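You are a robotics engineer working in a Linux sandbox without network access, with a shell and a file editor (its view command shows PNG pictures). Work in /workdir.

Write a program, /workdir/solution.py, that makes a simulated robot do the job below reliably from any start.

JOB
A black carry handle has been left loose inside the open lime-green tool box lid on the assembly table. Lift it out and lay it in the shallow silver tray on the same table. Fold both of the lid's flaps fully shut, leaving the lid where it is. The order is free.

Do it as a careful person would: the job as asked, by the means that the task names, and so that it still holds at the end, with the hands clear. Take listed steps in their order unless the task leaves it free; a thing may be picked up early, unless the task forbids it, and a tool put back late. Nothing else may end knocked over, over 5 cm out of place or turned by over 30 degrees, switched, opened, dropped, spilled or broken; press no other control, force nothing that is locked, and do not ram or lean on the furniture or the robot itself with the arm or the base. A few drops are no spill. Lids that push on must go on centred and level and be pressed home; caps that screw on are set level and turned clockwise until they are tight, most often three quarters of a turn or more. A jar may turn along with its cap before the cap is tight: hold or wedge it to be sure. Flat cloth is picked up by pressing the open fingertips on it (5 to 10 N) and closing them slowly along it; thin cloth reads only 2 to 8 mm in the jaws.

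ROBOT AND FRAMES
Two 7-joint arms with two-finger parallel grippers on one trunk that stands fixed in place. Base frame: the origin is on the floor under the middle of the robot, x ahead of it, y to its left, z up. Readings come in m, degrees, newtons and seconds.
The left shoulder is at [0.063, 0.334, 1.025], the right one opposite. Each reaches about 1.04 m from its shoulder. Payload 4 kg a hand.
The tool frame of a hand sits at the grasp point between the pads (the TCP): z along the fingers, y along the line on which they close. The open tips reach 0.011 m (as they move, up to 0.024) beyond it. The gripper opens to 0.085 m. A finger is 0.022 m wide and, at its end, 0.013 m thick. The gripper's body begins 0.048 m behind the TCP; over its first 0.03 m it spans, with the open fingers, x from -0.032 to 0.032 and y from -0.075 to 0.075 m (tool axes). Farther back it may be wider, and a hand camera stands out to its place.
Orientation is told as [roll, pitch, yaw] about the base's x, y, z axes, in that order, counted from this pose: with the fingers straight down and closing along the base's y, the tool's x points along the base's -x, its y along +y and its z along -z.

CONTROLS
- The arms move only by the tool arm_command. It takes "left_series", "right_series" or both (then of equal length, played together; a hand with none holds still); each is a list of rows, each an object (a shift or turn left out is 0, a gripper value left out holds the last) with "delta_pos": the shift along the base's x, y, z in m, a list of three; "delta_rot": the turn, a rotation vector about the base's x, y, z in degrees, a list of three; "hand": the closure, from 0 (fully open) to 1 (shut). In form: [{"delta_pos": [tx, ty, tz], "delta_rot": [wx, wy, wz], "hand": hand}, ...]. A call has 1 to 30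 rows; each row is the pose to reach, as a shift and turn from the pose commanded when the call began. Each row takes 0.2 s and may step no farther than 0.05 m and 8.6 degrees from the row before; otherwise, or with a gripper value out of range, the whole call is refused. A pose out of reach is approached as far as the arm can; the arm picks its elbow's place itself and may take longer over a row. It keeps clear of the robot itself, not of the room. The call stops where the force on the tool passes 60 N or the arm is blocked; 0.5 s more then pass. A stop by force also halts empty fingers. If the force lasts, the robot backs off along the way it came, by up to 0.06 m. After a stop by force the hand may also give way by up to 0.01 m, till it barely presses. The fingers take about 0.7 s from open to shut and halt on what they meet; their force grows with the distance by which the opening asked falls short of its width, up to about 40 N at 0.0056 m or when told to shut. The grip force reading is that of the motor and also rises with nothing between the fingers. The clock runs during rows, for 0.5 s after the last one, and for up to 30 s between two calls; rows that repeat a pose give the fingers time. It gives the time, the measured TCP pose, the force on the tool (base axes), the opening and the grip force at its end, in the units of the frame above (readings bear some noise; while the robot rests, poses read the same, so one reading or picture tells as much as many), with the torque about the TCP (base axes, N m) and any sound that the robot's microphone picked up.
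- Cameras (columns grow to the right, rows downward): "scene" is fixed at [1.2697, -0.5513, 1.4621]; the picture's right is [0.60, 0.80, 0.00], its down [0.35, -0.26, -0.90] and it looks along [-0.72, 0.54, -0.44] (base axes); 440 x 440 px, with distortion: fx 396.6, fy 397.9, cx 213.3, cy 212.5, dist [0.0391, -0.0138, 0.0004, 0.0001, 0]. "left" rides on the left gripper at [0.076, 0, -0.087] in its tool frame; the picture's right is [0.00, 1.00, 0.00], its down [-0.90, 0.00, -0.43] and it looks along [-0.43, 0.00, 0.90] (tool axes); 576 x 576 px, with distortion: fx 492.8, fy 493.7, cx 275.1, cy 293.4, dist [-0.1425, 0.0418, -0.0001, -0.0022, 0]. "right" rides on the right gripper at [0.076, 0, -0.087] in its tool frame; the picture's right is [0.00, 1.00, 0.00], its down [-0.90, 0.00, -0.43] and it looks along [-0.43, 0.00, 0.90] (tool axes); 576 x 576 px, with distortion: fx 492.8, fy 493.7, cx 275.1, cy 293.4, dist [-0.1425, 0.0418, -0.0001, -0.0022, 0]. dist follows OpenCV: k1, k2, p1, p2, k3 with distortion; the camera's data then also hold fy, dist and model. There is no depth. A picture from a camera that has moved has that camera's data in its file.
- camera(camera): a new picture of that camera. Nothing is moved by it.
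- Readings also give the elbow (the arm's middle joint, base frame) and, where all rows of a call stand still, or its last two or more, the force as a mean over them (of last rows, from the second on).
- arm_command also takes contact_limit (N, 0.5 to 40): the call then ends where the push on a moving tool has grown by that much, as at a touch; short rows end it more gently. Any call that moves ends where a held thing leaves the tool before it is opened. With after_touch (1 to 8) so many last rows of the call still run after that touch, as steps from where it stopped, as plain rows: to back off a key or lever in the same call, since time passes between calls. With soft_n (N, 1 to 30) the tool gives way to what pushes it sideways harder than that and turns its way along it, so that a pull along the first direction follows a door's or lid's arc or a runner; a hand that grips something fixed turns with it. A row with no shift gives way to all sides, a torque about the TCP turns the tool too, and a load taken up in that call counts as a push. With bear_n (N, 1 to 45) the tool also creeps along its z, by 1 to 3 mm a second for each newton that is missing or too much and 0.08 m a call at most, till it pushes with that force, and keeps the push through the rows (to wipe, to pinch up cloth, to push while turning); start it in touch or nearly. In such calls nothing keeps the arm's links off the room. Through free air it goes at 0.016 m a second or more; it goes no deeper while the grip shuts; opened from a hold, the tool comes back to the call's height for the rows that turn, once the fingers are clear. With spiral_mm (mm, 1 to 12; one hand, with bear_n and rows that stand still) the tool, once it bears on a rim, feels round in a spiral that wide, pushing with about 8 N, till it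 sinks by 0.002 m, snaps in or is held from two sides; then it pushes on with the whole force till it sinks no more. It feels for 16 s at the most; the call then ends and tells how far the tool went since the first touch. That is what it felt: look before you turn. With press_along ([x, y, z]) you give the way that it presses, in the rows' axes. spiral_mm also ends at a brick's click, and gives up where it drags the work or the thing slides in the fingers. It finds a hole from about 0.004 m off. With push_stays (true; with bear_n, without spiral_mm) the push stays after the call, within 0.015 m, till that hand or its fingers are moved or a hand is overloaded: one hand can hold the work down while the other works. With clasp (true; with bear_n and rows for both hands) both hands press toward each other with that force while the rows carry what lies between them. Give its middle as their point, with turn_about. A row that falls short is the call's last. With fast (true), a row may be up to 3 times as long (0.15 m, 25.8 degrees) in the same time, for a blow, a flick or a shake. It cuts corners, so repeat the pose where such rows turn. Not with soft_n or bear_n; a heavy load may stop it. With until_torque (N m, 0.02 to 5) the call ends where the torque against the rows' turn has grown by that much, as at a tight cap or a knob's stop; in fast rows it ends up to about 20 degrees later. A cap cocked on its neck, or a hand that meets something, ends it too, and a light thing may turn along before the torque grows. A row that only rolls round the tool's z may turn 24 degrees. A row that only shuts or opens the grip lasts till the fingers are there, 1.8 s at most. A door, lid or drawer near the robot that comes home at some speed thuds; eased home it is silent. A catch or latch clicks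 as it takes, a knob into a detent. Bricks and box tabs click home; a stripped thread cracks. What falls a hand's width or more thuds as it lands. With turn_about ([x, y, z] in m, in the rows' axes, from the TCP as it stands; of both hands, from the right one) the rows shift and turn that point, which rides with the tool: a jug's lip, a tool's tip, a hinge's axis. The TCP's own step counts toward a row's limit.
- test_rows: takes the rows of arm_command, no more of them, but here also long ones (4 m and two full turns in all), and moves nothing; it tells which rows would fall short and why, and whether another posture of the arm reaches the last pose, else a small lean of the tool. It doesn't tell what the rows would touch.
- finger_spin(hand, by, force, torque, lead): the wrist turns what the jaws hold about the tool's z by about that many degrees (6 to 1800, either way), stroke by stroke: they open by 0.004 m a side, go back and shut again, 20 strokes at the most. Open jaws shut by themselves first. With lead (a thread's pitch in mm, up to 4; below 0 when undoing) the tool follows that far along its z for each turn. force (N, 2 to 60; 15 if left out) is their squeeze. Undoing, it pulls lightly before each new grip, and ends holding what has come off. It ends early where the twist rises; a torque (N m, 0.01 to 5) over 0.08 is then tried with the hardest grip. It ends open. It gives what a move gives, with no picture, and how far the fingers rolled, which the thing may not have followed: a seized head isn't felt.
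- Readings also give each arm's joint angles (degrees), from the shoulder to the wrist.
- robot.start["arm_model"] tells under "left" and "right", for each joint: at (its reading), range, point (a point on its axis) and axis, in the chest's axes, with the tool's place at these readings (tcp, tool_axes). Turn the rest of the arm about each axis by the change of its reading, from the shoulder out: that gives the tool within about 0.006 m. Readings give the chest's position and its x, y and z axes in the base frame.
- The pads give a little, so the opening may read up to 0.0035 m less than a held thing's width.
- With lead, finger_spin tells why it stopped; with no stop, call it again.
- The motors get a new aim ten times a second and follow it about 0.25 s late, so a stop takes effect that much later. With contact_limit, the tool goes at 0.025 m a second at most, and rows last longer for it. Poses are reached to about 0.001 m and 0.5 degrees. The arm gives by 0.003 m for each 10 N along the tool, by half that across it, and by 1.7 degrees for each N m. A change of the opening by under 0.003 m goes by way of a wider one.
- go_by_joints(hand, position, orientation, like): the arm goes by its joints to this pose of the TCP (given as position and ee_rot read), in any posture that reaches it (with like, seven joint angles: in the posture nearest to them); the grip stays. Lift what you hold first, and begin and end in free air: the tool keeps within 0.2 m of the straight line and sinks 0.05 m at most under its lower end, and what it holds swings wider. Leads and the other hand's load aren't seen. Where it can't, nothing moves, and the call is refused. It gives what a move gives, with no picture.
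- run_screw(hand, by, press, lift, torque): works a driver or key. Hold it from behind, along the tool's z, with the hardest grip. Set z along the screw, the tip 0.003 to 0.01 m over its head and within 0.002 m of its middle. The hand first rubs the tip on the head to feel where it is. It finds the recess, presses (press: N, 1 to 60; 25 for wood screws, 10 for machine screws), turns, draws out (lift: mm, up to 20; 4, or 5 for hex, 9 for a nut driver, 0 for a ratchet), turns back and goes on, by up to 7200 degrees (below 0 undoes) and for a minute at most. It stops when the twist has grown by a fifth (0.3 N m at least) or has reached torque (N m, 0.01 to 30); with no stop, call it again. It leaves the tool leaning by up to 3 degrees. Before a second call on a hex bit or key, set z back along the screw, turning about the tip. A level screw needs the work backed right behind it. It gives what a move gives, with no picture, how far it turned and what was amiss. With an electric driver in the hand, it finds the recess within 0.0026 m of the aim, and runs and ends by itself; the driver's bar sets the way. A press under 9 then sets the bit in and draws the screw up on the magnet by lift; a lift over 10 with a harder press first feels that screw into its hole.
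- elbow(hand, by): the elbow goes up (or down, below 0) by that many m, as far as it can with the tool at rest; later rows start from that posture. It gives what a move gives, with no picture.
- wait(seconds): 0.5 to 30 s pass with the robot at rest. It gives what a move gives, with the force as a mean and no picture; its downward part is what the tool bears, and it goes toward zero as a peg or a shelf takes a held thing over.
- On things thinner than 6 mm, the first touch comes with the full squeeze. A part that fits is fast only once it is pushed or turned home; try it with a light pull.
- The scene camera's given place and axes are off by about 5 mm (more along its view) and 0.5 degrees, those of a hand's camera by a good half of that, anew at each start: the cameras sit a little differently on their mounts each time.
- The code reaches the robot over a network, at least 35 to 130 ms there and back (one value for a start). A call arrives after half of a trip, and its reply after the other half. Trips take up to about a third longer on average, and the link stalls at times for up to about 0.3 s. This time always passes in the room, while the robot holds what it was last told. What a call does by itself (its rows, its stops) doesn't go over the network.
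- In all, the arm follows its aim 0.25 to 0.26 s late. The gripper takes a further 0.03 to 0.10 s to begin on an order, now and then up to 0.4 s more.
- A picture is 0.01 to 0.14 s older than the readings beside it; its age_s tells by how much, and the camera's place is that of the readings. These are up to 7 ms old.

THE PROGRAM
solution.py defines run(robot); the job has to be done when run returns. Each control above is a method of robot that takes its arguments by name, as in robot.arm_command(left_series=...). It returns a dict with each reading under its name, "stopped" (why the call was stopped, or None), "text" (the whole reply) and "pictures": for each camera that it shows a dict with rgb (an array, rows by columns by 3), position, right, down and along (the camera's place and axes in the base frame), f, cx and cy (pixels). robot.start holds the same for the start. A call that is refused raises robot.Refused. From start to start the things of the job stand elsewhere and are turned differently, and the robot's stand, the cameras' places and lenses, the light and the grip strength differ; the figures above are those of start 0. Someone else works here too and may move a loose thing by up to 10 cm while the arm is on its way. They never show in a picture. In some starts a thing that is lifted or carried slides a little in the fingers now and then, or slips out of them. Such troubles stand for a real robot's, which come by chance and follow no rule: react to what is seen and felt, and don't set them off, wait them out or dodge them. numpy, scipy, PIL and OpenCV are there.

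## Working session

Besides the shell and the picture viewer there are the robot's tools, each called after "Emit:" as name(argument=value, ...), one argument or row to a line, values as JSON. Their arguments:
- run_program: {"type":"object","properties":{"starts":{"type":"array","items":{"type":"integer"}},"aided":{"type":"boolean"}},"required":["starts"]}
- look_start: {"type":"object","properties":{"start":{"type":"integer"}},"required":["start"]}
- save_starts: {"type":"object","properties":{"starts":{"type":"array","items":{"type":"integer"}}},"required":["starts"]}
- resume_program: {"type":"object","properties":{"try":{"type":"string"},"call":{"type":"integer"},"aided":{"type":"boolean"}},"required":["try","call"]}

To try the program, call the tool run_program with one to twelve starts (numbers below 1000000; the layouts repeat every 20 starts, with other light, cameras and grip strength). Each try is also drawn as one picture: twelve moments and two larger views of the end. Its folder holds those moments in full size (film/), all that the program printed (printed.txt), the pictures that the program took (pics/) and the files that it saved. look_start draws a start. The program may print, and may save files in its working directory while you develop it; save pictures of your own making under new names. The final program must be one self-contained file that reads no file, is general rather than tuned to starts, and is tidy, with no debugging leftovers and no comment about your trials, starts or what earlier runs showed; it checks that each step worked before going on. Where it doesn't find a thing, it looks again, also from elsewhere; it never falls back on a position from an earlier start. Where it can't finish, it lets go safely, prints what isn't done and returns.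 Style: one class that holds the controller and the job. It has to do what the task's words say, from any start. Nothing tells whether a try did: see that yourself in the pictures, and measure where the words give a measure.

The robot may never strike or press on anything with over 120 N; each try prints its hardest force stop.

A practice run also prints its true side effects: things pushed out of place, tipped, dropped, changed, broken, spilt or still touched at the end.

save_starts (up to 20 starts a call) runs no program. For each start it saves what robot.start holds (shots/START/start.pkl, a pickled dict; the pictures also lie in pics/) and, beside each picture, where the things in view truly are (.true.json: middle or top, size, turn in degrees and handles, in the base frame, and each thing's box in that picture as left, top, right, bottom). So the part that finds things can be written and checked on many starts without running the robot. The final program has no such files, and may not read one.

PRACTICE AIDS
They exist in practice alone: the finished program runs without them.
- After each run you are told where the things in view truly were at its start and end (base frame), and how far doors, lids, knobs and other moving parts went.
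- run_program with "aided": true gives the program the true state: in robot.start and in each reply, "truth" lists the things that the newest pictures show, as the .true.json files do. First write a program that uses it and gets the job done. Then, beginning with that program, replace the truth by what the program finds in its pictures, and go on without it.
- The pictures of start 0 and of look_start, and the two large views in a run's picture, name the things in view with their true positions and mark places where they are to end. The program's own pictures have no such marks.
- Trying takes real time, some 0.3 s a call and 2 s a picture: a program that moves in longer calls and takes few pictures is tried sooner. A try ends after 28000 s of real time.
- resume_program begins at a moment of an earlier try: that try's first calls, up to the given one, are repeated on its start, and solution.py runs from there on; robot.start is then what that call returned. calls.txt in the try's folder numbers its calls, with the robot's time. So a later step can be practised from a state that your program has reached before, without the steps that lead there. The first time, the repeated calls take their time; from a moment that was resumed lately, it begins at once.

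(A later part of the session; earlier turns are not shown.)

```bash
cd /workdir && sed -n 760,1200p dev/job.py; cat dev/dbg.py; cat lg; cat dev/mk.sh
```

```text
            contrasts = np.nan_to_num(bar - means[3:], nan=0.3).clip(-1, 1)
            return contrasts[:2].min(axis=0) + 0.5 * contrasts.sum(axis=0) + 0 * bar

        found = sum((scan(view, view['dark'], height, strips, score, 0.003, range(0, 180, 6)) for height in (0.885, 0.98, 1.05)), [])
        bars = []
        for value, bar in sorted(found, key=lambda item: -item[0]):
            pixel = project(view, bar[:3, 3])
            new = all(np.linalg.norm(pixel - project(view, other[:3, 3])) > 60 for other in bars)
            if value > 0.7 and len(bars) < 4 and new and -0.01 < bar[2, 3] - self.floor_under(bar[:3, 3] + 0.08 * Z) < 0.07:
                bars.append(bar)
        fits = sorted((self.fit_any_way_up([view], bar) for bar in bars), key=lambda result: -result[1])
        return [handle for handle, quality in fits[:2] if quality > 0.4]

    def fit_handle(self, views, guess, spread, reaches):
        def pose(values):
            return frame(guess[:3, 3] + values[:3], turn(values[3:]) @ guess[:3, :3])

        values, quality = fit_outline(views, 'dark', lambda values: [placed(p, part) for p in [pose(values)] for part in HANDLE_PARTS],
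                                      np.zeros(6), spread, reaches, self.obstacles(0))
        return pose(values), quality

    def fit_any_way_up(self, views, bar):
        """The best fit of the handle round a guess of its bar; lying flat counts as likelier than leaning or floating."""
        reaches, fits = (24, 16, 10, 6, 4, 3), []
        floor = frame(self.floor_under(bar[:3, 3]) * Z, turn(Z, heading(bar)))
        for roll in range(0, 360, 90):
            flat = resting(floor, roll)
            middle = placed(flat, [BAR_MIDDLE])[0]
            flat[:3, 3] += on_plane(views[0], project(views[0], bar[:3, 3]), middle[2]) - middle
            fits.append(self.fit_handle(views, flat, (0.02, 0.02, 0.0002, 0.3, 0.3, 15), reaches))
        for roll in range(0, 360, 90 // len(views)):
            guess = bar @ frame(axes=turn(X, roll)) @ frame(-BAR_MIDDLE)
            handle, quality = self.fit_handle(views, guess, (0.02, 0.02, 0.03, 20, 20, 15), reaches)
            afloat = least_gap(solids(handle[None], HANDLE_BOXES), self.obstacles(0), 0.05)[0]
            fits.append((handle, quality * (0.55 + 0.15 * len(views) * np.exp(-(afloat * len(views) / 0.02) ** 2))))
        return max(((handle, quality * self.share_in_sight(views, handle) ** 0.5) for handle, quality in fits), key=lambda fit: fit[1])

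    def share_in_sight(self, views, handle):
        points = placed(handle, BAR_MIDDLE + np.outer(np.linspace(-0.08, 0.08, 9), X))
        return np.mean([sample(view['free'], project(view, points[None])) * ~hidden(view['camera'][:3, 3], points, self.obstacles(0))
                        for view in views])

    def confirm_handle(self, hand, handle):
        """The handle's pose in a new close view, or None if it is no longer where it was."""
        seen, quality = self.fit_handle([self.picture(hand)], handle, (0.003, 0.003, 0.0003, 0.2, 0.2, 1.5), (24, 16, 12, 8, 8))
        moved = np.linalg.norm(placed(seen, HANDLE_POINTS) - placed(handle, HANDLE_POINTS), axis=1).max()
        return seen if quality > 0.4 and moved < 0.005 else None

    def in_tray(self, handle):
        points = placed(np.linalg.inv(self.tray) @ handle, HANDLE_POINTS)
        return (np.abs(points[:, :2]) < TRAY_HALF).all() and abs(points[:, 2].min()) < 0.006 and abs(handle[2, 0]) < 0.04

    # Planning

    def obstacles(self, play=LID_PLAY):
        """Everything that stands still, as solids; the station is widened by the lid's play in its nest."""
        station = np.array(STATION_BOXES + mirrored(STATION_BOXES_EITHER_SIDE)) + (-play, play, 0, 0, 0, 0)
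        groups = [solids(self.lid, station), solids(self.lid, LID_BOXES + mirrored(LID_BOXES_EITHER_SIDE))]
        groups += [solids(self.lid @ flap_frame(side, angle), FLAP_BOXES) for side, angle in self.flaps.items()]
        if self.tray is not None:
            (x, y), rim = TRAY_HALF, TRAY_RIM - TRAY_FLOOR
            groups.append(solids(self.tray, [(-x, x, -y, y, -0.004, 0), (-x - 0.002, 0.003 - x, -y, y, 0, rim),
                                             (x - 0.003, x + 0.002, -y, y, 0, rim)] + mirrored([(-x, x, y - 0.003, y + 0.002, 0, rim)])))
        return joined(groups)

    def floor_under(self, point):
        """The height of the highest surface straight below a point."""
        poses, halves = self.obstacles(0)
        local = placed(np.linalg.inv(poses), [point])[:, 0]
        below = (np.abs(local[:, :2]) < halves[:, :2]).all(axis=1) & (local[:, 2] > halves[:, 2]) & (poses[:, 2, 2] > 0.99)
        return np.max((poses[:, 2, 3] + halves[:, 2])[below], initial=TABLE_TOP)

    def clearance(self, tools, openings, far, hold=None):
        groups = [solids(tools, gripper_boxes(openings))]
        if hold is not None:
            groups.append(solids(tools @ hold, HANDLE_BOXES))
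        return least_gap(joined(groups), self.obstacles(), far)

    def nearer_hand(self, point):
        return 'left' if placed(np.linalg.inv(self.lid), [point])[0, 1] > 0.19 else 'right'

    def plan_transfer(self, handle):
        """The best grasp and place: the tray if a hand reaches both, or else the handover place."""
        plans = []
        for hand in PARKING:
            grasps, costs, openings, widths = self.plan_grasps(hand, handle)
            for to_tray in (True, False) if hand == 'left' else (False,):
                best, place, cost = self.plan_place(hand, np.linalg.inv(grasps) @ handle, costs, widths, to_tray)
                if best is not None:
                    plans.append({'hand': hand, 'handle': handle, 'grasp': grasps[best], 'opening': openings[best],
                                  'width': widths[best], 'place': place, 'to_tray': to_tray, 'cost': cost + 15 * (not to_tray)})
        return min(plans, key=lambda plan: plan['cost'], default=None)

    def plan_grasps(self, hand, handle):
        """For each way of approach the best grasp that has room: poses, costs, openings and expected widths."""
        options = [self.site_grasps(handle, *site) for site in GRIP_SITES]
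        grasps, costs, openings, widths = (np.concatenate(column) for column in zip(*options))
        costs += sum(strain_cost(hand, pose) for pose in (grasps, grasps @ frame(-STANDOFF * Z), frame(0.07 * Z) @ grasps))
        for failed in self.failed_grasps:
            apart = np.linalg.norm(grasps[..., :3, 3] - failed[:3, 3], axis=-1) / 0.008
            costs += 4 * np.exp(-apart ** 2 - (angle_between(grasps[..., :3, 2], failed[:3, 2]) / 10) ** 2)
        for pose, opening in ((grasps, openings), (grasps, widths), (grasps @ frame(-0.03 * Z), openings)):
            live = np.isfinite(costs)
            costs[live] += tightness(self.clearance(pose[live], opening[live], 0.008), 0.008) / 2
        ways = np.nonzero(np.isfinite(costs).any(axis=1))[0]
        best = ways, costs[ways].argmin(axis=1)
        return grasps[best], costs[best], openings[best], widths[best]

    @staticmethod
    def site_grasps(handle, middle, lengthwise, section, cost):
        """Grasps across one site of the handle, a row for each way of approach and a column for each depth and gap."""
        middle, lengthwise = placed(handle, [middle])[0], handle[:3, :3] @ unit(np.array(lengthwise, float))
        usable = abs(lengthwise[2]) < 0.75 and (cost < 7 or handle[2, 2] < -0.5)
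        rolls, pitches, ways = (column[:, None] for column in grid(np.arange(-48, 49, 4) if usable else [],
                                                                   (-30, -18, -8, 0, 8, 18, 30), (-1, 1)))
        overlaps, choice = grid((0.006, 0.009, 0.013, 0.018), range(5))
        gaps = np.array([(0.012, 0.012), (0.006, 0.006), (0.003, 0.006), (0.006, 0.003), (0.003, 0.003)])[choice]
        down = unit(lengthwise * lengthwise[2] - Z)
        level = np.transpose([lengthwise, np.cross(down, lengthwise), down])
        square = level @ turn(Z, 90 - 90 * ways) @ turn(X, rolls)
        sides = np.array([handle[:3, 1], np.cross(lengthwise, handle[:3, 1])]) * np.array(section)[:, None]
        across, deep = np.abs(square[..., 1] @ sides.T), np.abs(square[..., 2] @ sides.T)
        facing = (across / section).argmax(axis=-1)[..., None]
        skew = np.degrees(np.arccos(np.clip((across / section).max(axis=-1), 0, 1)))
        widths = 2 * across.sum(axis=-1) - 0.002 * np.sin(np.radians(2 * skew))
        openings = widths + gaps.sum(axis=1)
        beyond = overlaps + (np.take_along_axis(deep, facing, -1) - np.take_along_axis(deep, 1 - facing, -1))[..., 0]
        along = (beyond - 0.008 * np.abs(np.sin(np.radians(pitches)))) / np.cos(np.radians(pitches)) - fingertip(widths)
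        shift = (gaps[:, 0] - gaps[:, 1])[:, None] / 2 * Y + along[..., None] * Z
        grasps = frame(middle, square @ turn(Y, pitches)) @ frame(shift)
        costs = (cost + np.interp(overlaps, (0.006, 0.009, 0.013, 0.018), (5, 2.2, 0.6, 0)) + (0.003 / gaps).sum(axis=1) ** 2 / 2
                 + (skew / 25) ** 2 + (pitches / 20) ** 2)
        return grasps, costs, openings, np.broadcast_to(widths, costs.shape)

    def plan_place(self, hand, holds, hold_costs, widths, to_tray):
        """The best hold (by index), the tool pose that lays the handle down with it, and their cost."""
        if to_tray:
            spots, spot_costs = self.tray @ frame(np.outer((0, -0.018, 0.018), Y)), np.array([0, 2, 2])
        else:
            spots = self.lid @ frame([spot + (TABLE_TOP,) for spot in HANDOVER_SPOTS])
            spot_costs = 30 * np.linalg.norm(spots[:, :3, 3] - spots[0, :3, 3], axis=1)
        spot, yaws, rolls, pitches = grid(range(len(spots)), (0, 180), np.arange(-180, 180, 5), (0, -8, 8) if to_tray else (0,))
        rests = resting(spots[spot] @ frame(axes=turn(Z, yaws)), rolls, pitches)
        rest_costs = spot_costs[spot] + np.minimum((((rolls + 45) % 90 - 45) / 8) ** 2, 8) + (pitches / 3) ** 2
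        releases = np.linalg.inv(holds)
        hold, rest = np.nonzero(releases[:, :3, 2] @ rests[:, 2, :3].T < -0.55)
        tools = rests[rest] @ releases[hold]

        def extra_cost(chosen):
            places, opening = tools[chosen], widths[hold[chosen]] + 0.016
            poses = (places, frame(0.03 * Z) @ places, places @ frame(-0.035 * Z))
            gaps = np.min([self.clearance(frame(0.004 * Z) @ pose, opening, 0.02) for pose in poses], axis=0)
            return tightness(gaps - 0.003, 0.017) + np.max([strain_cost(hand, pose) for pose in poses[1:]], axis=0)

        best, cost = cheapest(hold_costs[hold] + rest_costs[rest] + strain_cost(hand, tools), extra_cost, 500)
        return (None, None, cost) if best is None else (hold[best], tools[best], cost)

    def plan_route(self, hand, goal):
        """Tool coordinates along a short and roomy way to the goal, or None: straight, or else up, over and down."""
        ends, opening, hold = np.array([self.tool(hand), goal]), self.opening(hand), self.held[hand]
        wanted = 0.03 if hold is None else 0.04
        end_gaps = self.clearance(ends, opening, wanted, hold)
        least = min(end_gaps.min() - 0.003, 0.004)
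        most_strain = max(strain(hand, ends).max(), 0) + 0.03

        @functools.cache
        def leg_cost(start, end):
            if start == end:
                return 0
            tools = tool_at(line_through([start, end], 0.01)[0])
            if strain(hand, tools).max() > most_strain:
                return np.inf
            gaps = self.clearance(tools, opening, wanted, hold)
            return 0.06 * ((1 - gaps[1:] / wanted) ** 2).sum() if gaps.min() > least else np.inf

        def cruise_cost(chosen):
            route, total = routes[chosen[0]], 0
            for index in (1, 3, 2):
                total += leg_cost(*route[index:index + 2]) if np.isfinite(total) else 0
            return np.array([total])

        def climbs(pose, gap, height, back, pitch):
            point = coordinates(pose)
            rise = max(height - point[2], 0)
            for way in (np.r_[Z, 0, 0, 0], np.r_[pose[:3, 2] / pose[2, 2], 0, 0, 0]):
                top = point + way * rise - (back, 0, 0, 0, max(point[4] - pitch, 0), 0)
                yield [tuple(point), tuple(point + way * min(rise, 0.06 if gap < 0.006 else 0.015)), tuple(top)]

        routes = [[tuple(coordinates(pose)) for pose in ends for _ in range(3)]]
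        for cruise in itertools.product(np.arange(0.96, 1.3, 0.04), (0, 0.06, 0.12), (90, -22)):
            routes += [up + down[::-1] for up, down in itertools.product(*(climbs(*end, *cruise) for end in zip(ends, end_gaps)))]
        costs = [line_through(route, 1)[1] + leg_cost(*route[:2]) + leg_cost(*route[4:]) for route in routes]
        best, _ = cheapest(np.array(costs), cruise_cost, 1)
        return None if best is None else line_through(routes[best], 0.01)[0]

    # Moving

    def call(self, control, **arguments):
        reply = getattr(self.robot, control)(**arguments)
        self.state.update(reply)
        return reply

    def tool(self, hand):
        turned = Rotation.from_euler('xyz', self.state[f'{hand}_ee_rot'], degrees=True).as_matrix()
        return frame(self.state[f'{hand}_position'], turned @ FINGERS_DOWN)

    def opening(self, hand):
        return float(np.clip(self.state[f'{hand}_grip_width'], 0, FULL_OPEN))

    def holding(self, hand):
        if self.opening(hand) < 0.008:
            self.held[hand] = None
        return self.held[hand] is not None

    def set_opening(self, hand, width):
        if abs(width - self.opening(hand)) > 0.001:
            self.call('arm_command', **{f'{hand}_series': [{'hand': float(np.clip(1 - width / FULL_OPEN, 0, 1))}]})
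        return self.opening(hand)

    def take_turn(self, hand):
        """Parks the other hand, so that this one has the room to itself."""
        for other, parking in PARKING.items():
            if other != hand and np.linalg.norm(self.tool(other)[:3, 3] - parking[:3]) > 0.02:
                self.travel(other, tool_at(parking))

    def follow(self, hand, poses, guard=None, openings=None):
        """Runs through the poses, ending at a touch of guard newtons; tells whether it got to the last one."""
        for start in range(0, len(poses), 30):
            now, rows = self.tool(hand), []
            for index, pose in enumerate(poses[start:start + 30], start):
                rows.append({'delta_pos': (pose[:3, 3] - now[:3, 3]).tolist(),
                             'delta_rot': Rotation.from_matrix(pose[:3, :3] @ now[:3, :3].T).as_rotvec(degrees=True).tolist()})
                if openings is not None:
                    rows[-1]['hand'] = float(1 - openings[index] / FULL_OPEN)
            reply = self.call('arm_command', **{f'{hand}_series': rows}, **({'contact_limit': guard} if guard else {}))
            if reply['stopped'] or np.linalg.norm(self.tool(hand)[:3, 3] - pose[:3, 3]) > 0.008:
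                return False
        return True

    def slide(self, hand, goal, guard=None, step=0.008):
        """Goes straight to a pose."""
        return self.follow(hand, tool_at(line_through([coordinates(self.tool(hand)), coordinates(goal)], step)[0][1:]), guard)

    def travel(self, hand, goal):
        """Goes round the obstacles to a pose, slowly and by feel where it is narrow; tells whether it arrived."""
        route = self.plan_route(hand, goal)
        if route is None:
            return False
        poses, loaded = tool_at(route), self.held[hand] is not None
        gaps = self.clearance(poses, self.opening(hand), 0.04, self.held[hand])
        narrow = np.convolve(gaps < 0.012, np.ones(5), 'full')[2:-2] > 0
        for is_narrow, stretch in itertools.groupby(range(1, len(poses)), key=lambda index: narrow[index]):
            stretch = list(stretch)
            stride = 1 if is_narrow else 2 if gaps[stretch].min() < 0.02 else 3
            if not self.follow(hand, poses[stretch[::-stride][::-1]], 7 if is_narrow else None):
                return False
        return self.holding(hand) == loaded


def run(robot):
    ToolBoxJob(robot).run()

# ---------------------------------------------------------------- development harness
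import pickle, time, functools
VERBOSE = True
LOG = []
def fmt(job, v, tool=True):
    if isinstance(v, np.ndarray) and v.shape == (4, 4):
        L = np.eye(4) if job.lid is None else job.lid
        w = np.linalg.inv(L) @ v
        if w[2, 2] < -0.5 and tool: return 'T' + str(np.round(w[:3, 3], 3).tolist() + np.round(coordinates(w)[3:]).astype(int).tolist())
        return 'P' + str(np.round(w[:3, 3], 4).tolist() + np.round(Rotation.from_matrix(w[:3, :3]).as_euler('xyz', degrees=True), 1).tolist())
    if isinstance(v, np.ndarray): return str(np.round(v, 3).tolist()) if v.size < 8 else 'arr'
    if isinstance(v, dict): return 'view%d' % v['n'] if 'n' in v else '{' + ' '.join(f'{k}={fmt(job, x)}' for k, x in v.items() if k != 'handle') + '}'
    if isinstance(v, (list, tuple)): return '(' + ','.join(fmt(job, x, tool) for x in v) + ')'
    if isinstance(v, float): return '%.3f' % v
    return str(v)
class Dev(ToolBoxJob):
    truth = {}; views = []; calls = 0
    def call(self, control, **a):
        r = super().call(control, **a); Dev.calls += 1
        for t in r.get('truth') or []: self.truth[t['name']] = t
        heard = [l for l in r['text'].split('\n') if 'heard' in l or 'out of reach' in l]
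        if r.get('stopped') or heard:
            h = 'left' if 'left_series' in a else 'right'
            LOG.append(f"   #{Dev.calls} t={r['t']} {h} stop={str(r.get('stopped')).split('): ')[-1][:22]} {heard} {fmt(self, self.tool(h))} F={r[h + '_ft_force']}")
        return r
    def shoot(self, hand):
        self.last = super().shoot(hand); return self.last
    def picture(self, hand):
        v = super().picture(hand); v['n'] = len(self.views)
        self.views.append(dict(shot=self.last, camera=v['camera'], free=np.packbits(v['free'] > 0.5), truth=dict(self.truth), lid=self.lid, tray=self.tray, flaps=dict(self.flaps), tool=self.tool(hand), hand=hand, opening=self.opening(hand)))
        return v
    def tr(self, name):
        t = self.truth.get(name)
        if not t: return ''
        p = np.array(t.get('centre', t.get('top'))); p = placed(np.linalg.inv(self.lid), [p])[0]
        return f" TRUE {p.round(4).tolist()} yaw {t['yaw']} tilt {t.get('tilt')}"
def traced(name):
    f = getattr(ToolBoxJob, name)
    def g(self, *a, **k):
        t = time.process_time(); r = f(self, *a, **k)
        extra = ''
        if name == 'fit_any_way_up':
            if len(a[0]) == 1: return r
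            self.q = r[1]
            if r[1] > 0.5: return r
        if name in ('find_handle', 'confirm_handle'): extra = f'q={self.q:.2f}' + self.tr('carry handle')
        if name == 'find_tray': extra = fmt(self, self.tray) + self.tr('weighing tray')
        if name == 'find_lid':
            extra = f"{self.lid[:2, 3].round(4)} {np.degrees(self.lid[1, 0]):.2f} {fmt(self, list(self.flaps.values()))}"
            l, q = self.truth.get('left flap of lid number one'), self.truth.get('right flap of lid number one')
            if l and q: extra += f" TRUE {(np.array(l['pivot']) + q['pivot'])[:2] / 2} {l['now']} {q['now']}"
        if name == 'travel' and r: return r
        if name == 'look_at' and r: return r
        args = fmt(self, a) if name in ('travel', 'look_at', 'set_opening', 'spot_handle', 'flap_is_shut') else ''
        if name == 'set_opening' and a[1] > 0: return r
        LOG.append(f"#{Dev.calls} v{len(self.views)} {name}{args} -> {fmt(self, r, 'handle' not in name and 'fit' not in name)} {extra} [{time.process_time() - t:.0f}s]")
        return r
    setattr(Dev, name, g)
for _n in 'find_lid find_tray find_handle spot_handle confirm_handle plan_transfer pick deliver travel look_at set_opening flap_is_shut drag_clear track_tray fit_any_way_up'.split(): traced(_n)
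_fit = ToolBoxJob.fit_handle
def _fh(self, views, guess, spread, reaches):
    r = _fit(self, views, guess, spread, reaches)
    self.q = r[1]
    return r
Dev.fit_handle = _fh
def run(robot):
    job = Dev(robot)
    try:
        job.run()
    finally:
        LOG.append(f"end t={job.state['t']} calls={Dev.calls} undone={job.undone} cpu={time.process_time():.0f}")
        open('log.txt', 'w').write('\n'.join(LOG) + '\n'); pickle.dump(job.views, open('views.pkl', 'wb'))
#!/bin/sh
grep -v "spot_handle\|set_opening\|track_tray.*True\|pick -> True\|^   #1 t\|confirm_handle -> P\|flap_is_shut.*True\|T\[-0.03.,.*0.05.,.*1.01.,.*0,.*-10,.*0\]" runs/$1_start$2/log.txt | sed 's/, /,/g; s/-0\.0,/0,/g; s/opening=/o=/; s/width=/w=/; s/ \[[0-9]s\]//; s/the force on the tool  \[\]/F/; s/ -> None / /' | cut -c1-190
#!/bin/sh
cd /workdir/dev; cat job.py dbg.py $@ > ../solution.py; python3 -m py_compile ../solution.py
```

```bash
cd /workdir && dev/mk.sh && ls runs | tail -8
```

```text
019_start0
020_start0
021_start0
021_start3
021_start5
021_start6
021_start7
021_start9
```

Emit:
run_program(
  starts=[8,10,11,12,13,14],
  aided=true,
)

```text
start 8: the program ran to its end; ended at 364 s after 153 calls; force stops 0; side effects: none; picture: runs/022_start8/film.png
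truly, at the start (base frame, m): carry handle middle [0.69, -0.255, 0.97], turned -90.0 degrees; weighing tray top [0.562, 0.349, 0.854], turned 30.0 degrees; left flap of lid number one middle [0.753, -0.205, 1.03], turned to 91.0 degrees (shut 0.0, open 98.0); right flap of lid number one middle [0.753, -0.453, 1.03], turned to 88.0 degrees (shut 0.0, open 98.0); left closing rod middle [0.598, -0.167, 0.981], turned to -0.0 degrees (shut 0.0, open 80.0); right closing rod middle [0.598, -0.493, 0.981], turned to -0.0 degrees (shut 0.0, open 80.0); right press ram middle [0.728, 0.164, 0.948], slid to 0.0 (shut 0.0, open 0.05)
truly, at the end (base frame, m): carry handle middle [0.562, 0.349, 0.868], turned 120.0 degrees; weighing tray top [0.562, 0.349, 0.854], turned 30.0 degrees; left flap of lid number one middle [0.754, -0.25, 0.986], turned to -0.0 degrees (shut 0.0, open 98.0); right flap of lid number one middle [0.754, -0.409, 0.986], turned to -0.0 degrees (shut 0.0, open 98.0); left closing rod middle [0.598, -0.167, 0.981], turned to -0.0 degrees (shut 0.0, open 80.0); right closing rod middle [0.598, -0.493, 0.981], turned to -0.0 degrees (shut 0.0, open 80.0); tool box lid number one middle [0.752, -0.329, 0.967], turned -90.0 degrees; weighing tray middle [0.562, 0.349, 0.858], turned 30.0 degrees
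truly, parts that move: left flap of lid number one turns from 0 (shut) to 98 (open) degrees: 91 at the start, -0 to 91.4 on the way, -0 at the end; right flap of lid number one turns from 0 (shut) to 98 (open) degrees: 88 at the start, -0 to 88 on the way, -0 at the end; left closing rod turns from 0 (shut) to 80 (open) degrees: -0 at the start, -0 to -0 on the way, -0 at the end; right closing rod turns from 0 (shut) to 80 (open) degrees: -0 at the start, -0 to -0 on the way, -0 at the end; right press ram slides from 0 (shut) to 50 (open) mm: 0 at the start, 0 to 0 on the way, 0 at the end; left press ram slides from 0 (shut) to 50 (open) mm: 0 at the start, 0 to 0 on the way, 0 at the end
Done.

start 10: the program ran to its end; ended at 230 s after 97 calls; force stops 0; side effects: none; picture: runs/022_start10/film.png
truly, at the start (base frame, m): carry handle middle [0.652, -0.255, 0.97], turned -90.0 degrees; weighing tray top [0.745, 0.493, 0.854], turned -40.0 degrees; left flap of lid number one middle [0.715, -0.205, 1.03], turned to 91.0 degrees (shut 0.0, open 98.0); right flap of lid number one middle [0.715, -0.453, 1.03], turned to 88.0 degrees (shut 0.0, open 98.0); left closing rod middle [0.548, -0.168, 0.981], turned to -0.0 degrees (shut 0.0, open 80.0); right closing rod middle [0.548, -0.493, 0.981], turned to -0.0 degrees (shut 0.0, open 80.0)
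truly, at the end (base frame, m): carry handle middle [0.754, 0.502, 0.875], turned -130.0 degrees; weighing tray top [0.745, 0.493, 0.854], turned -40.0 degrees; left flap of lid number one middle [0.715, -0.251, 0.986], turned to -0.0 degrees (shut 0.0, open 98.0); right flap of lid number one middle [0.715, -0.41, 0.986], turned to -0.0 degrees (shut 0.0, open 98.0); left closing rod middle [0.548, -0.168, 0.981], turned to -0.0 degrees (shut 0.0, open 80.0); right closing rod middle [0.548, -0.493, 0.981], turned to -0.0 degrees (shut 0.0, open 80.0); tool box lid number one middle [0.714, -0.33, 0.967], turned -90.0 degrees
truly, parts that move: left flap of lid number one turns from 0 (shut) to 98 (open) degrees: 91 at the start, -0 to 91 on the way, -0 at the end; right flap of lid number one turns from 0 (shut) to 98 (open) degrees: 88 at the start, -0 to 88 on the way, -0 at the end; left closing rod turns from 0 (shut) to 80 (open) degrees: -0 at the start, -0 to -0 on the way, -0 at the end; right closing rod turns from 0 (shut) to 80 (open) degrees: -0 at the start, -0 to -0 on the way, -0 at the end; left press ram slides from 0 (shut) to 50 (open) mm: 0 at the start, 0 to 0 on the way, 0 at the end; right press ram slides from 0 (shut) to 50 (open) mm: 0 at the start, 0 to 0 on the way, 0 at the end
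Done.

start 11: the program ran to its end; ended at 233 s after 96 calls; force stops 0; side effects: none; picture: runs/022_start11/film.png
truly, at the start (base frame, m): carry handle middle [0.69, -0.155, 0.97], turned -90.0 degrees; weighing tray top [0.735, 0.584, 0.854], turned 175.0 degrees; left flap of lid number one middle [0.753, -0.105, 1.03], turned to 91.0 degrees (shut 0.0, open 98.0); right flap of lid number one middle [0.753, -0.353, 1.03], turned to 88.0 degrees (shut 0.0, open 98.0); right closing rod middle [0.598, -0.393, 0.981], turned to -0.0 degrees (shut 0.0, open 80.0); left closing rod middle [0.598, -0.067, 0.981], turned to -0.0 degrees (shut 0.0, open 80.0); tool box lid number one middle [0.752, -0.229, 0.967], turned -90.0 degrees
truly, at the end (base frame, m): carry handle middle [0.737, 0.588, 0.875], turned -95.0 degrees; weighing tray top [0.735, 0.584, 0.854], turned 175.0 degrees; left flap of lid number one middle [0.754, -0.15, 0.986], turned to -0.0 degrees (shut 0.0, open 98.0); right flap of lid number one middle [0.754, -0.309, 0.986], turned to -0.0 degrees (shut 0.0, open 98.0); right closing rod middle [0.598, -0.393, 0.981], turned to -0.0 degrees (shut 0.0, open 80.0); left closing rod middle [0.598, -0.067, 0.981], turned to -0.0 degrees (shut 0.0, open 80.0); tool box lid number one middle [0.752, -0.229, 0.967], turned -90.0 degrees
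truly, parts that move: left flap of lid number one turns from 0 (shut) to 98 (open) degrees: 91 at the start, -0 to 91 on the way, -0 at the end; right flap of lid number one turns from 0 (shut) to 98 (open) degrees: 88 at the start, -0 to 88 on the way, -0 at the end; right closing rod turns from 0 (shut) to 80 (open) degrees: -0 at the start, -0 to -0 on the way, -0 at the end; left closing rod turns from 0 (shut) to 80 (open) degrees: -0 at the start, -0 to -0 on the way, -0 at the end; left press ram slides from 0 (shut) to 50 (open) mm: 0 at the start, 0 to 0 on the way, 0 at the end; right press ram slides from 0 (shut) to 50 (open) mm: 0 at the start, 0 to 0 on the way, 0 at the end
Done.

start 12: the program ran to its end; ended at 433 s after 183 calls; force stops 0; side effects: none; picture: runs/022_start12/film.png
truly, at the start (base frame, m): carry handle middle [0.64, -0.255, 0.97], turned -90.0 degrees; weighing tray top [0.385, 0.428, 0.854], turned -18.0 degrees; left flap of lid number one middle [0.703, -0.205, 1.03], turned to 91.0 degrees (shut 0.0, open 98.0); right flap of lid number one middle [0.703, -0.453, 1.03], turned to 88.0 degrees (shut 0.0, open 98.0); left closing rod middle [0.548, -0.168, 0.981], turned to -0.0 degrees (shut 0.0, open 80.0); right closing rod middle [0.548, -0.493, 0.981], turned to -0.0 degrees (shut 0.0, open 80.0); tool box lid number one middle [0.702, -0.329, 0.967], turned -90.0 degrees; right press ram middle [0.678, 0.164, 0.948], slid to 0.0 (shut 0.0, open 0.05)
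truly, at the end (base frame, m): carry handle middle [0.386, 0.427, 0.875], turned -107.0 degrees; weighing tray top [0.385, 0.428, 0.854], turned -18.0 degrees; left flap of lid number one middle [0.705, -0.253, 0.986], turned to -0.0 degrees (shut 0.0, open 98.0); right flap of lid number one middle [0.705, -0.412, 0.986], turned to -0.0 degrees (shut 0.0, open 98.0); left closing rod middle [0.548, -0.168, 0.981], turned to -0.0 degrees (shut 0.0, open 80.0); right closing rod middle [0.548, -0.493, 0.981], turned to -0.0 degrees (shut 0.0, open 80.0); tool box lid number one middle [0.704, -0.332, 0.967], turned -90.0 degrees; weighing tray middle [0.385, 0.428, 0.858], turned -18.0 degrees
truly, parts that move: left flap of lid number one turns from 0 (shut) to 98 (open) degrees: 91 at the start, -0 to 91.2 on the way, -0 at the end; right flap of lid number one turns from 0 (shut) to 98 (open) degrees: 88 at the start, -0 to 88.1 on the way, -0 at the end; left closing rod turns from 0 (shut) to 80 (open) degrees: -0 at the start, -0 to -0 on the way, -0 at the end; right closing rod turns from 0 (shut) to 80 (open) degrees: -0 at the start, -0 to -0 on the way, -0 at the end; right press ram slides from 0 (shut) to 50 (open) mm: 0 at the start, 0 to 0 on the way, 0 at the end; left press ram slides from 0 (shut) to 50 (open) mm: 0 at the start, 0 to 0 on the way, 0 at the end
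Done.

start 13: the program ran to its end; ended at 96 s after 46 calls; force stops 0; side effects: none; picture: runs/022_start13/film.png
truly, at the start (base frame, m): carry handle middle [0.69, -0.255, 0.97], turned -90.0 degrees; left flap of lid number one middle [0.753, -0.205, 1.03], turned to 91.0 degrees (shut 0.0, open 98.0); right flap of lid number one middle [0.753, -0.453, 1.03], turned to 88.0 degrees (shut 0.0, open 98.0); left closing rod middle [0.598, -0.168, 0.981], turned to -0.0 degrees (shut 0.0, open 80.0); right closing rod middle [0.598, -0.493, 0.981], turned to -0.0 degrees (shut 0.0, open 80.0); right press ram middle [0.728, 0.164, 0.948], slid to 0.0 (shut 0.0, open 0.05)
truly, at the end (base frame, m): carry handle middle [0.718, -0.257, 0.97], turned 77.0 degrees; weighing tray top [0.559, 0.51, 0.854], turned 141.0 degrees; left flap of lid number one middle [0.753, -0.205, 1.03], turned to 91.0 degrees (shut 0.0, open 98.0); right flap of lid number one middle [0.753, -0.453, 1.03], turned to 88.0 degrees (shut 0.0, open 98.0); left closing rod middle [0.598, -0.168, 0.981], turned to -0.0 degrees (shut 0.0, open 80.0); right closing rod middle [0.598, -0.493, 0.981], turned to -0.0 degrees (shut 0.0, open 80.0); tool box lid number one middle [0.752, -0.329, 0.967], turned -90.0 degrees; weighing tray middle [0.559, 0.51, 0.858], turned 141.0 degrees
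truly, parts that move: left flap of lid number one turns from 0 (shut) to 98 (open) degrees: 91 at the start, 91 to 91 on the way, 91 at the end; right flap of lid number one turns from 0 (shut) to 98 (open) degrees: 88 at the start, 88 to 88 on the way, 88 at the end; left closing rod turns from 0 (shut) to 80 (open) degrees: -0 at the start, -0 to -0 on the way, -0 at the end; right closing rod turns from 0 (shut) to 80 (open) degrees: -0 at the start, -0 to -0 on the way, -0 at the end; right press ram slides from 0 (shut) to 50 (open) mm: 0 at the start, 0 to 0 on the way, 0 at the end; left press ram slides from 0 (shut) to 50 (open) mm: 0 at the start, 0 to 0 on the way, 0 at the end
Stopped: there is no room to grip the handle.
Not done: the handle is not in the tray, the left flap is not shut, the right flap is not shut.

start 14: the program ran to its end; ended at 256 s after 109 calls; force stops 0; side effects: none; picture: runs/022_start14/film.png
truly, at the start (base frame, m): carry handle middle [0.69, -0.205, 0.97], turned -90.0 degrees; weighing tray top [0.615, 0.514, 0.854], turned -149.0 degrees; left flap of lid number one middle [0.753, -0.155, 1.03], turned to 91.0 degrees (shut 0.0, open 98.0); right flap of lid number one middle [0.753, -0.403, 1.03], turned to 88.0 degrees (shut 0.0, open 98.0); left closing rod middle [0.598, -0.118, 0.981], turned to -0.0 degrees (shut 0.0, open 80.0); right closing rod middle [0.598, -0.443, 0.981], turned to -0.0 degrees (shut 0.0, open 80.0)
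truly, at the end (base frame, m): carry handle middle [0.618, 0.515, 0.875], turned -60.0 degrees; weighing tray top [0.615, 0.514, 0.854], turned -149.0 degrees; left flap of lid number one middle [0.753, -0.2, 0.986], turned to -0.0 degrees (shut 0.0, open 98.0); right flap of lid number one middle [0.753, -0.359, 0.986], turned to -0.0 degrees (shut 0.0, open 98.0); right closing rod middle [0.598, -0.443, 0.981], turned to -0.0 degrees (shut 0.0, open 80.0); left closing rod middle [0.598, -0.118, 0.981], turned to -0.0 degrees (shut 0.0, open 80.0); tool box lid number one middle [0.752, -0.279, 0.967], turned -90.0 degrees
truly, parts that move: left flap of lid number one turns from 0 (shut) to 98 (open) degrees: 91 at the start, -0 to 91 on the way, -0 at the end; right flap of lid number one turns from 0 (shut) to 98 (open) degrees: 88 at the start, -0 to 88.1 on the way, -0 at the end; left closing rod turns from 0 (shut) to 80 (open) degrees: -0 at the start, -0 to -0 on the way, -0 at the end; right closing rod turns from 0 (shut) to 80 (open) degrees: -0 at the start, -0 to -0 on the way, -0 at the end; left press ram slides from 0 (shut) to 50 (open) mm: 0 at the start, 0 to 0 on the way, 0 at the end; right press ram slides from 0 (shut) to 50 (open) mm: 0 at the start, 0 to 0 on the way, 0 at the end
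Done.
```

```bash
cd /workdir && ./lg 022 13; echo; ./lg 022 12; echo; ./lg 022 8
```

```text
#11 v3 find_lid [ 0.7524 -0.3289] 0.26 (85.415,94.526) TRUE [ 0.752 -0.33 ] 91.0 88.0
#16 v5 find_tray P[-0.1878,0.8407,0.854,0.0,0.0,140.7] TRUE [-0.1897,0.8398,0.858] yaw 141.0 tilt 0
#21 v7 find_handle -> P[-0.0612,0.0739,0.9701,0.1,0.0,-0.3] q=0.79 TRUE [-0.0621,0.0742,0.97] yaw -90.0 tilt 0
#21 v7 plan_transfer -> {hand=right grasp=T[-0.061,0.069,0.995,0,0,24] o=0.041 w=0.029 place=T[-0.16,0.307,0.898,0,0,19] to_tray=False cost=19.526} 
   #30 t=66.0 right stop=the held thing left th [] T[-0.08,0.013,1.197,0,-22,24] F=[-0.2,3.8,1.1]
#30 v9 travel(right,T[-0.16,0.307,0.928,0,0,19]) -> False 
#30 v9 deliver -> [0.681,-0.313,0.975] 
#39 v13 find_lid [ 0.7523 -0.3315] -0.08 (86.860,82.449) TRUE [ 0.752 -0.33 ] 91.0 88.0
#43 v15 find_handle -> P[-0.0326,0.0744,0.97,179.9,0.0,167.0] q=0.71 TRUE [-0.0344,0.0745,0.97] yaw 77.0 tilt 180
#43 v15 plan_transfer 
#44 v15 drag_clear -> False 
end t=95.6 calls=46 undone=['the handle is not in the tray','the left flap is not shut','the right flap is not shut'] cpu=34

#11 v3 find_lid [ 0.7021 -0.3318] -0.04 (91.938,86.567) TRUE [ 0.702 -0.33 ] 91.0 88.0
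#16 v5 find_tray P[-0.3183,0.7593,0.854,0.0,0.0,163.0] TRUE [-0.3177,0.7595,0.858] yaw -18.0 tilt 0
#21 v7 find_handle -> P[-0.0612,0.0776,0.9702,0.1,0.0,0.2] q=0.69 TRUE [-0.0622,0.0767,0.97] yaw -90.0 tilt 0
#21 v7 plan_transfer -> {hand=right grasp=T[-0.061,0.071,0.996,0,0,20] o=0.038 w=0.029 place=T[-0.16,0.304,0.897,0,0,20] to_tray=False cost=17.963} 
#24 v8 confirm_handle q=0.11 TRUE [-0.0652,0.1067,0.97] yaw -90.0 tilt 0
#24 v8 pick -> False 
#29 v10 find_lid [ 0.7035 -0.3329] 0.02 (92.585,86.362) TRUE [ 0.702 -0.33 ] 91.0 88.0
#33 v12 find_handle -> P[-0.0651,0.1085,0.9702,0.1,0,0.5] q=0.74 TRUE [-0.0665,0.1079,0.97] yaw -90.0 tilt 0
#33 v12 plan_transfer 
   #38 t=84.2 right stop=F T[-0.066,0.087,1.001,0,0,44] F=[-1.1,0.9,0.1]
#41 v13 drag_clear -> True 
#47 v15 find_lid [ 0.7045 -0.335 ] 0.19 (92.604,86.407) TRUE [ 0.7035 -0.332 ] 91.0 88.0
#51 v17 fit_any_way_up -> (P[0.0221,0.1518,0.9586,90.0,0.0,-0.1],0.347) 
#53 v18 fit_any_way_up -> (P[-0.0425,0.1322,0.966,0.1,0,-0.3],0.371) 
#57 v20 find_handle -> P[-0.0652,0.1084,0.9739,1.2,-0.3,0.5] q=0.59 TRUE [-0.0661,0.1083,0.97] yaw -89.0 tilt 0 [18s]
#57 v20 plan_transfer 
   #62 t=140.9 right stop=F T[-0.066,0.085,1.003,0,1,44] F=[0.2,0.8,0.0]
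#65 v21 drag_clear -> True 
#71 v23 find_lid [ 0.7045 -0.3333] 0.27 (91.240,87.473) TRUE [ 0.7035 -0.332 ] 91.0 88.0
#75 v25 find_handle -> P[-0.065,0.1068,0.9702,0.1,0.0,0.5] q=0.64 TRUE [-0.065,0.1066,0.97] yaw -89.0 tilt 0
#75 v25 plan_transfer 
   #80 t=182.7 right stop=F T[-0.064,0.085,1.0,1,0,40] F=[1.1,0.8,0.4]
#83 v26 drag_clear -> True 
#89 v28 find_lid [ 0.7051 -0.3332] 0.28 (90.933,87.738) TRUE [ 0.7035 -0.333 ] 90.9 88.1
#93 v30 find_handle -> P[-0.0627,0.1015,0.9702,0.1,0.0,0.2] q=0.78 TRUE [-0.0636,0.1015,0.97] yaw -90.0 tilt 0
#93 v30 plan_transfer 
   #98 t=225.2 right stop=F T[-0.063,0.081,1.003,0,0,32] F=[0.1,-0.1,0.6]
#100 v31 drag_clear -> True 
#105 v33 find_lid [ 0.7047 -0.3355] 0.20 (92.578,86.181) TRUE [ 0.7035 -0.333 ] 90.9 88.0
#109 v35 find_handle -> P[-0.0755,0.0904,0.9731,1.0,-0.3,0.2] q=0.66 TRUE [-0.0764,0.0908,0.97] yaw -90.0 tilt 0
#109 v35 plan_transfer -> {hand=right grasp=T[-0.076,0.081,1.0,0,0,28] o=0.038 w=0.029 place=T[-0.16,0.304,0.9,0,0,22] to_tray=False cost=23.696} 
   #119 t=274.3 right stop=F T[-0.159,0.306,0.904,0,0,22] F=[-0.7,-0.1,0.6]
#121 v37 deliver -> [0.543,-0.038,0.87] 
#126 v39 find_handle -> P[-0.161,0.314,0.871,-0.1,0.0,0.0] q=0.71 TRUE [-0.1606,0.3141,0.871] yaw -90.0 tilt 0
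#126 v39 plan_transfer -> {hand=left grasp=T[-0.161,0.314,0.899,0,0,0] o=0.050 w=0.026 place=T[-0.318,0.764,0.903,-17,0,0] to_tray=True cost=0.125} 
   #139 t=328.8 left stop=F T[-0.317,0.764,0.911,-17,0,0] F=[-0.6,0.3,-0.2]
#141 v42 deliver -> [0.385,0.428,0.874] 
#146 v44 find_handle -> P[-0.3169,0.7636,0.875,0,0,163.0] q=0.77 TRUE [-0.3161,0.7636,0.875] yaw -107.0 tilt 0
#148 v45 find_tray P[-0.3177,0.7641,0.854,0.0,0.0,161.8] TRUE [-0.3171,0.7646,0.858] yaw -18.0 tilt 0
#154 v47 find_lid [ 0.705  -0.3336] 0.15 (91.894,87.135) TRUE [ 0.7035 -0.333 ] 91.2 88.0
#170 v49 find_lid [ 0.705  -0.3311] 0.21 (0.000,88.588) TRUE [ 0.7035 -0.332 ] -0.0 88.0
   #176 t=416.8 right stop=None ['heard: thud'] T[-0.005,-0.028,1.016,0,-12,-33] F=[0.7,0.2,0.2]
end t=432.7 calls=183 undone=[] cpu=117

#11 v3 find_lid [ 0.7507 -0.3286] -0.07 (90.599,88.245) TRUE [ 0.752 -0.33 ] 91.0 88.0
#16 v5 find_tray P[-0.1889,0.6778,0.854,0.0,0.0,30.1] TRUE [-0.1896,0.6773,0.858] yaw 30.0 tilt 0
#21 v7 find_handle -> P[-0.0615,0.0743,0.97,0.0,0.1,0.1] q=0.82 TRUE [-0.0608,0.0735,0.97] yaw -90.0 tilt 0
#21 v7 plan_transfer -> {hand=right grasp=T[-0.061,0.07,0.997,0,0,20] o=0.041 w=0.029 place=T[-0.16,0.305,0.898,0,0,20] to_tray=False cost=18.241} 
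#24 v8 confirm_handle q=0.12 TRUE [-0.0669,0.1025,0.97] yaw -90.0 tilt 0
#24 v8 pick -> False 
#29 v10 find_lid [ 0.7509 -0.3286] -0.03 (90.202,88.045) TRUE [ 0.752 -0.33 ] 91.0 88.0
#33 v12 find_handle -> P[-0.0674,0.1034,0.9702,0.1,0,0.3] q=0.75 TRUE [-0.067,0.1026,0.97] yaw -90.0 tilt 0
#33 v12 plan_transfer 
   #38 t=82.2 right stop=F T[-0.072,0.083,1.003,0,-10,36] F=[0.0,-0.6,1.9]
#40 v13 drag_clear -> True 
#45 v15 find_lid [ 0.7508 -0.3287] -0.06 (90.322,88.144) TRUE [ 0.752 -0.33 ] 91.0 88.0
#49 v17 find_handle -> P[-0.088,0.0831,0.9702,0.0,0,0.9] q=0.54 TRUE [-0.0678,0.0826,0.97] yaw -89.0 tilt 0
#49 v17 plan_transfer -> {hand=right grasp=T[-0.088,0.075,0.998,1,0,24] o=0.038 w=0.029 place=T[-0.16,0.304,0.901,0,0,19] to_tray=False cost=21.560} 
#52 v18 confirm_handle q=0.61 TRUE [-0.0678,0.0826,0.97] yaw -89.0 tilt 0
#52 v18 pick -> False 
#57 v20 find_lid [ 0.7509 -0.3283] -0.11 (90.345,88.339) TRUE [ 0.752 -0.33 ] 91.0 88.0
#61 v22 fit_any_way_up -> (P[-0.0881,0.0829,0.9702,0.1,-0.1,0.9],0.482) 
#63 v23 fit_any_way_up -> (P[-0.1833,0.0334,0.9513,89.3,1.5,90.6],0.286) 
#67 v25 find_handle -> P[-0.0688,0.0826,0.9701,0.1,0.0,0.8] q=0.84 TRUE [-0.068,0.0822,0.97] yaw -89.0 tilt 0 [15s]
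#67 v25 plan_transfer -> {hand=right grasp=T[-0.069,0.074,0.998,1,0,24] o=0.038 w=0.029 place=T[-0.16,0.304,0.901,0,0,19] to_tray=False cost=21.334} 
   #76 t=168.7 right stop=None ['heard: thud'] T[-0.171,0.286,0.986,0,0,19] F=[0.2,0.1,0.4]
   #77 t=169.5 right stop=the held thing left th [] T[-0.171,0.286,0.986,0,0,19] F=[-0.3,0.2,-1.4]
#77 v27 travel(right,T[-0.16,0.304,0.931,0,0,19]) -> False 
#77 v27 deliver -> [0.581,-0.037,0.87] 
#82 v29 find_handle -> P[-0.1909,0.2897,0.8634,-90.1,0.0,169.4] q=0.72 TRUE [-0.1914,0.2889,0.864] yaw 79.0 tilt 94
#82 v29 plan_transfer -> {hand=left grasp=T[-0.193,0.276,0.884,-11,0,0] o=0.039 w=0.015 place=T[-0.183,0.666,0.888,30,0,0] to_tray=True cost=2.143} 
   #91 t=208.4 left stop=the held thing left th ['heard: thud'] T[-0.201,0.347,1.14,-8,-23,-4] F=[2.3,3.8,1.4]
#91 v31 travel(left,T[-0.238,0.639,1.213,0,-15,-21]) -> False 
#91 v31 look_at(left,[0.563,0.349,0.854],0.400) 
#91 v31 track_tray -> False 
#91 v31 deliver -> [0.56,0.03,0.87] 
#96 v33 find_handle -> P[-0.219,0.3223,0.8635,90.0,-0.1,44.7] q=0.79 TRUE [-0.2195,0.3219,0.864] yaw 134.0 tilt 94
#96 v33 plan_transfer -> {hand=left grasp=T[-0.207,0.31,0.887,44,6,6] o=0.042 w=0.018 place=T[-0.191,0.68,0.894,30,2,3] to_tray=True cost=3.363} 
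   #109 t=260.6 left stop=F T[-0.181,0.663,0.9,30,4,7] F=[-0.7,0.2,0.5]
#111 v36 deliver -> [0.565,0.344,0.874] 
#116 v38 find_handle -> P[-0.1892,0.6757,0.8674,90.1,0.0,29.8] q=0.62 TRUE [-0.1901,0.6769,0.868] yaw 120.0 tilt 94
#118 v39 find_tray P[-0.1893,0.6775,0.854,0.0,0.0,30.1] TRUE [-0.1901,0.6769,0.858] yaw 30.0 tilt 0
#124 v41 find_lid [ 0.7507 -0.3285] 0.05 (90.599,88.157) TRUE [ 0.752 -0.33 ] 91.4 88.0
#140 v43 find_lid [ 0.751  -0.3274] -0.10 (0.000,88.489) TRUE [ 0.752 -0.329] -0.0 88.0
   #146 t=348.5 right stop=None ['heard: thud'] T[-0.005,-0.027,1.017,0,-12,-33] F=[0.3,1.3,-0.3]
end t=364.2 calls=153 undone=[] cpu=109
```

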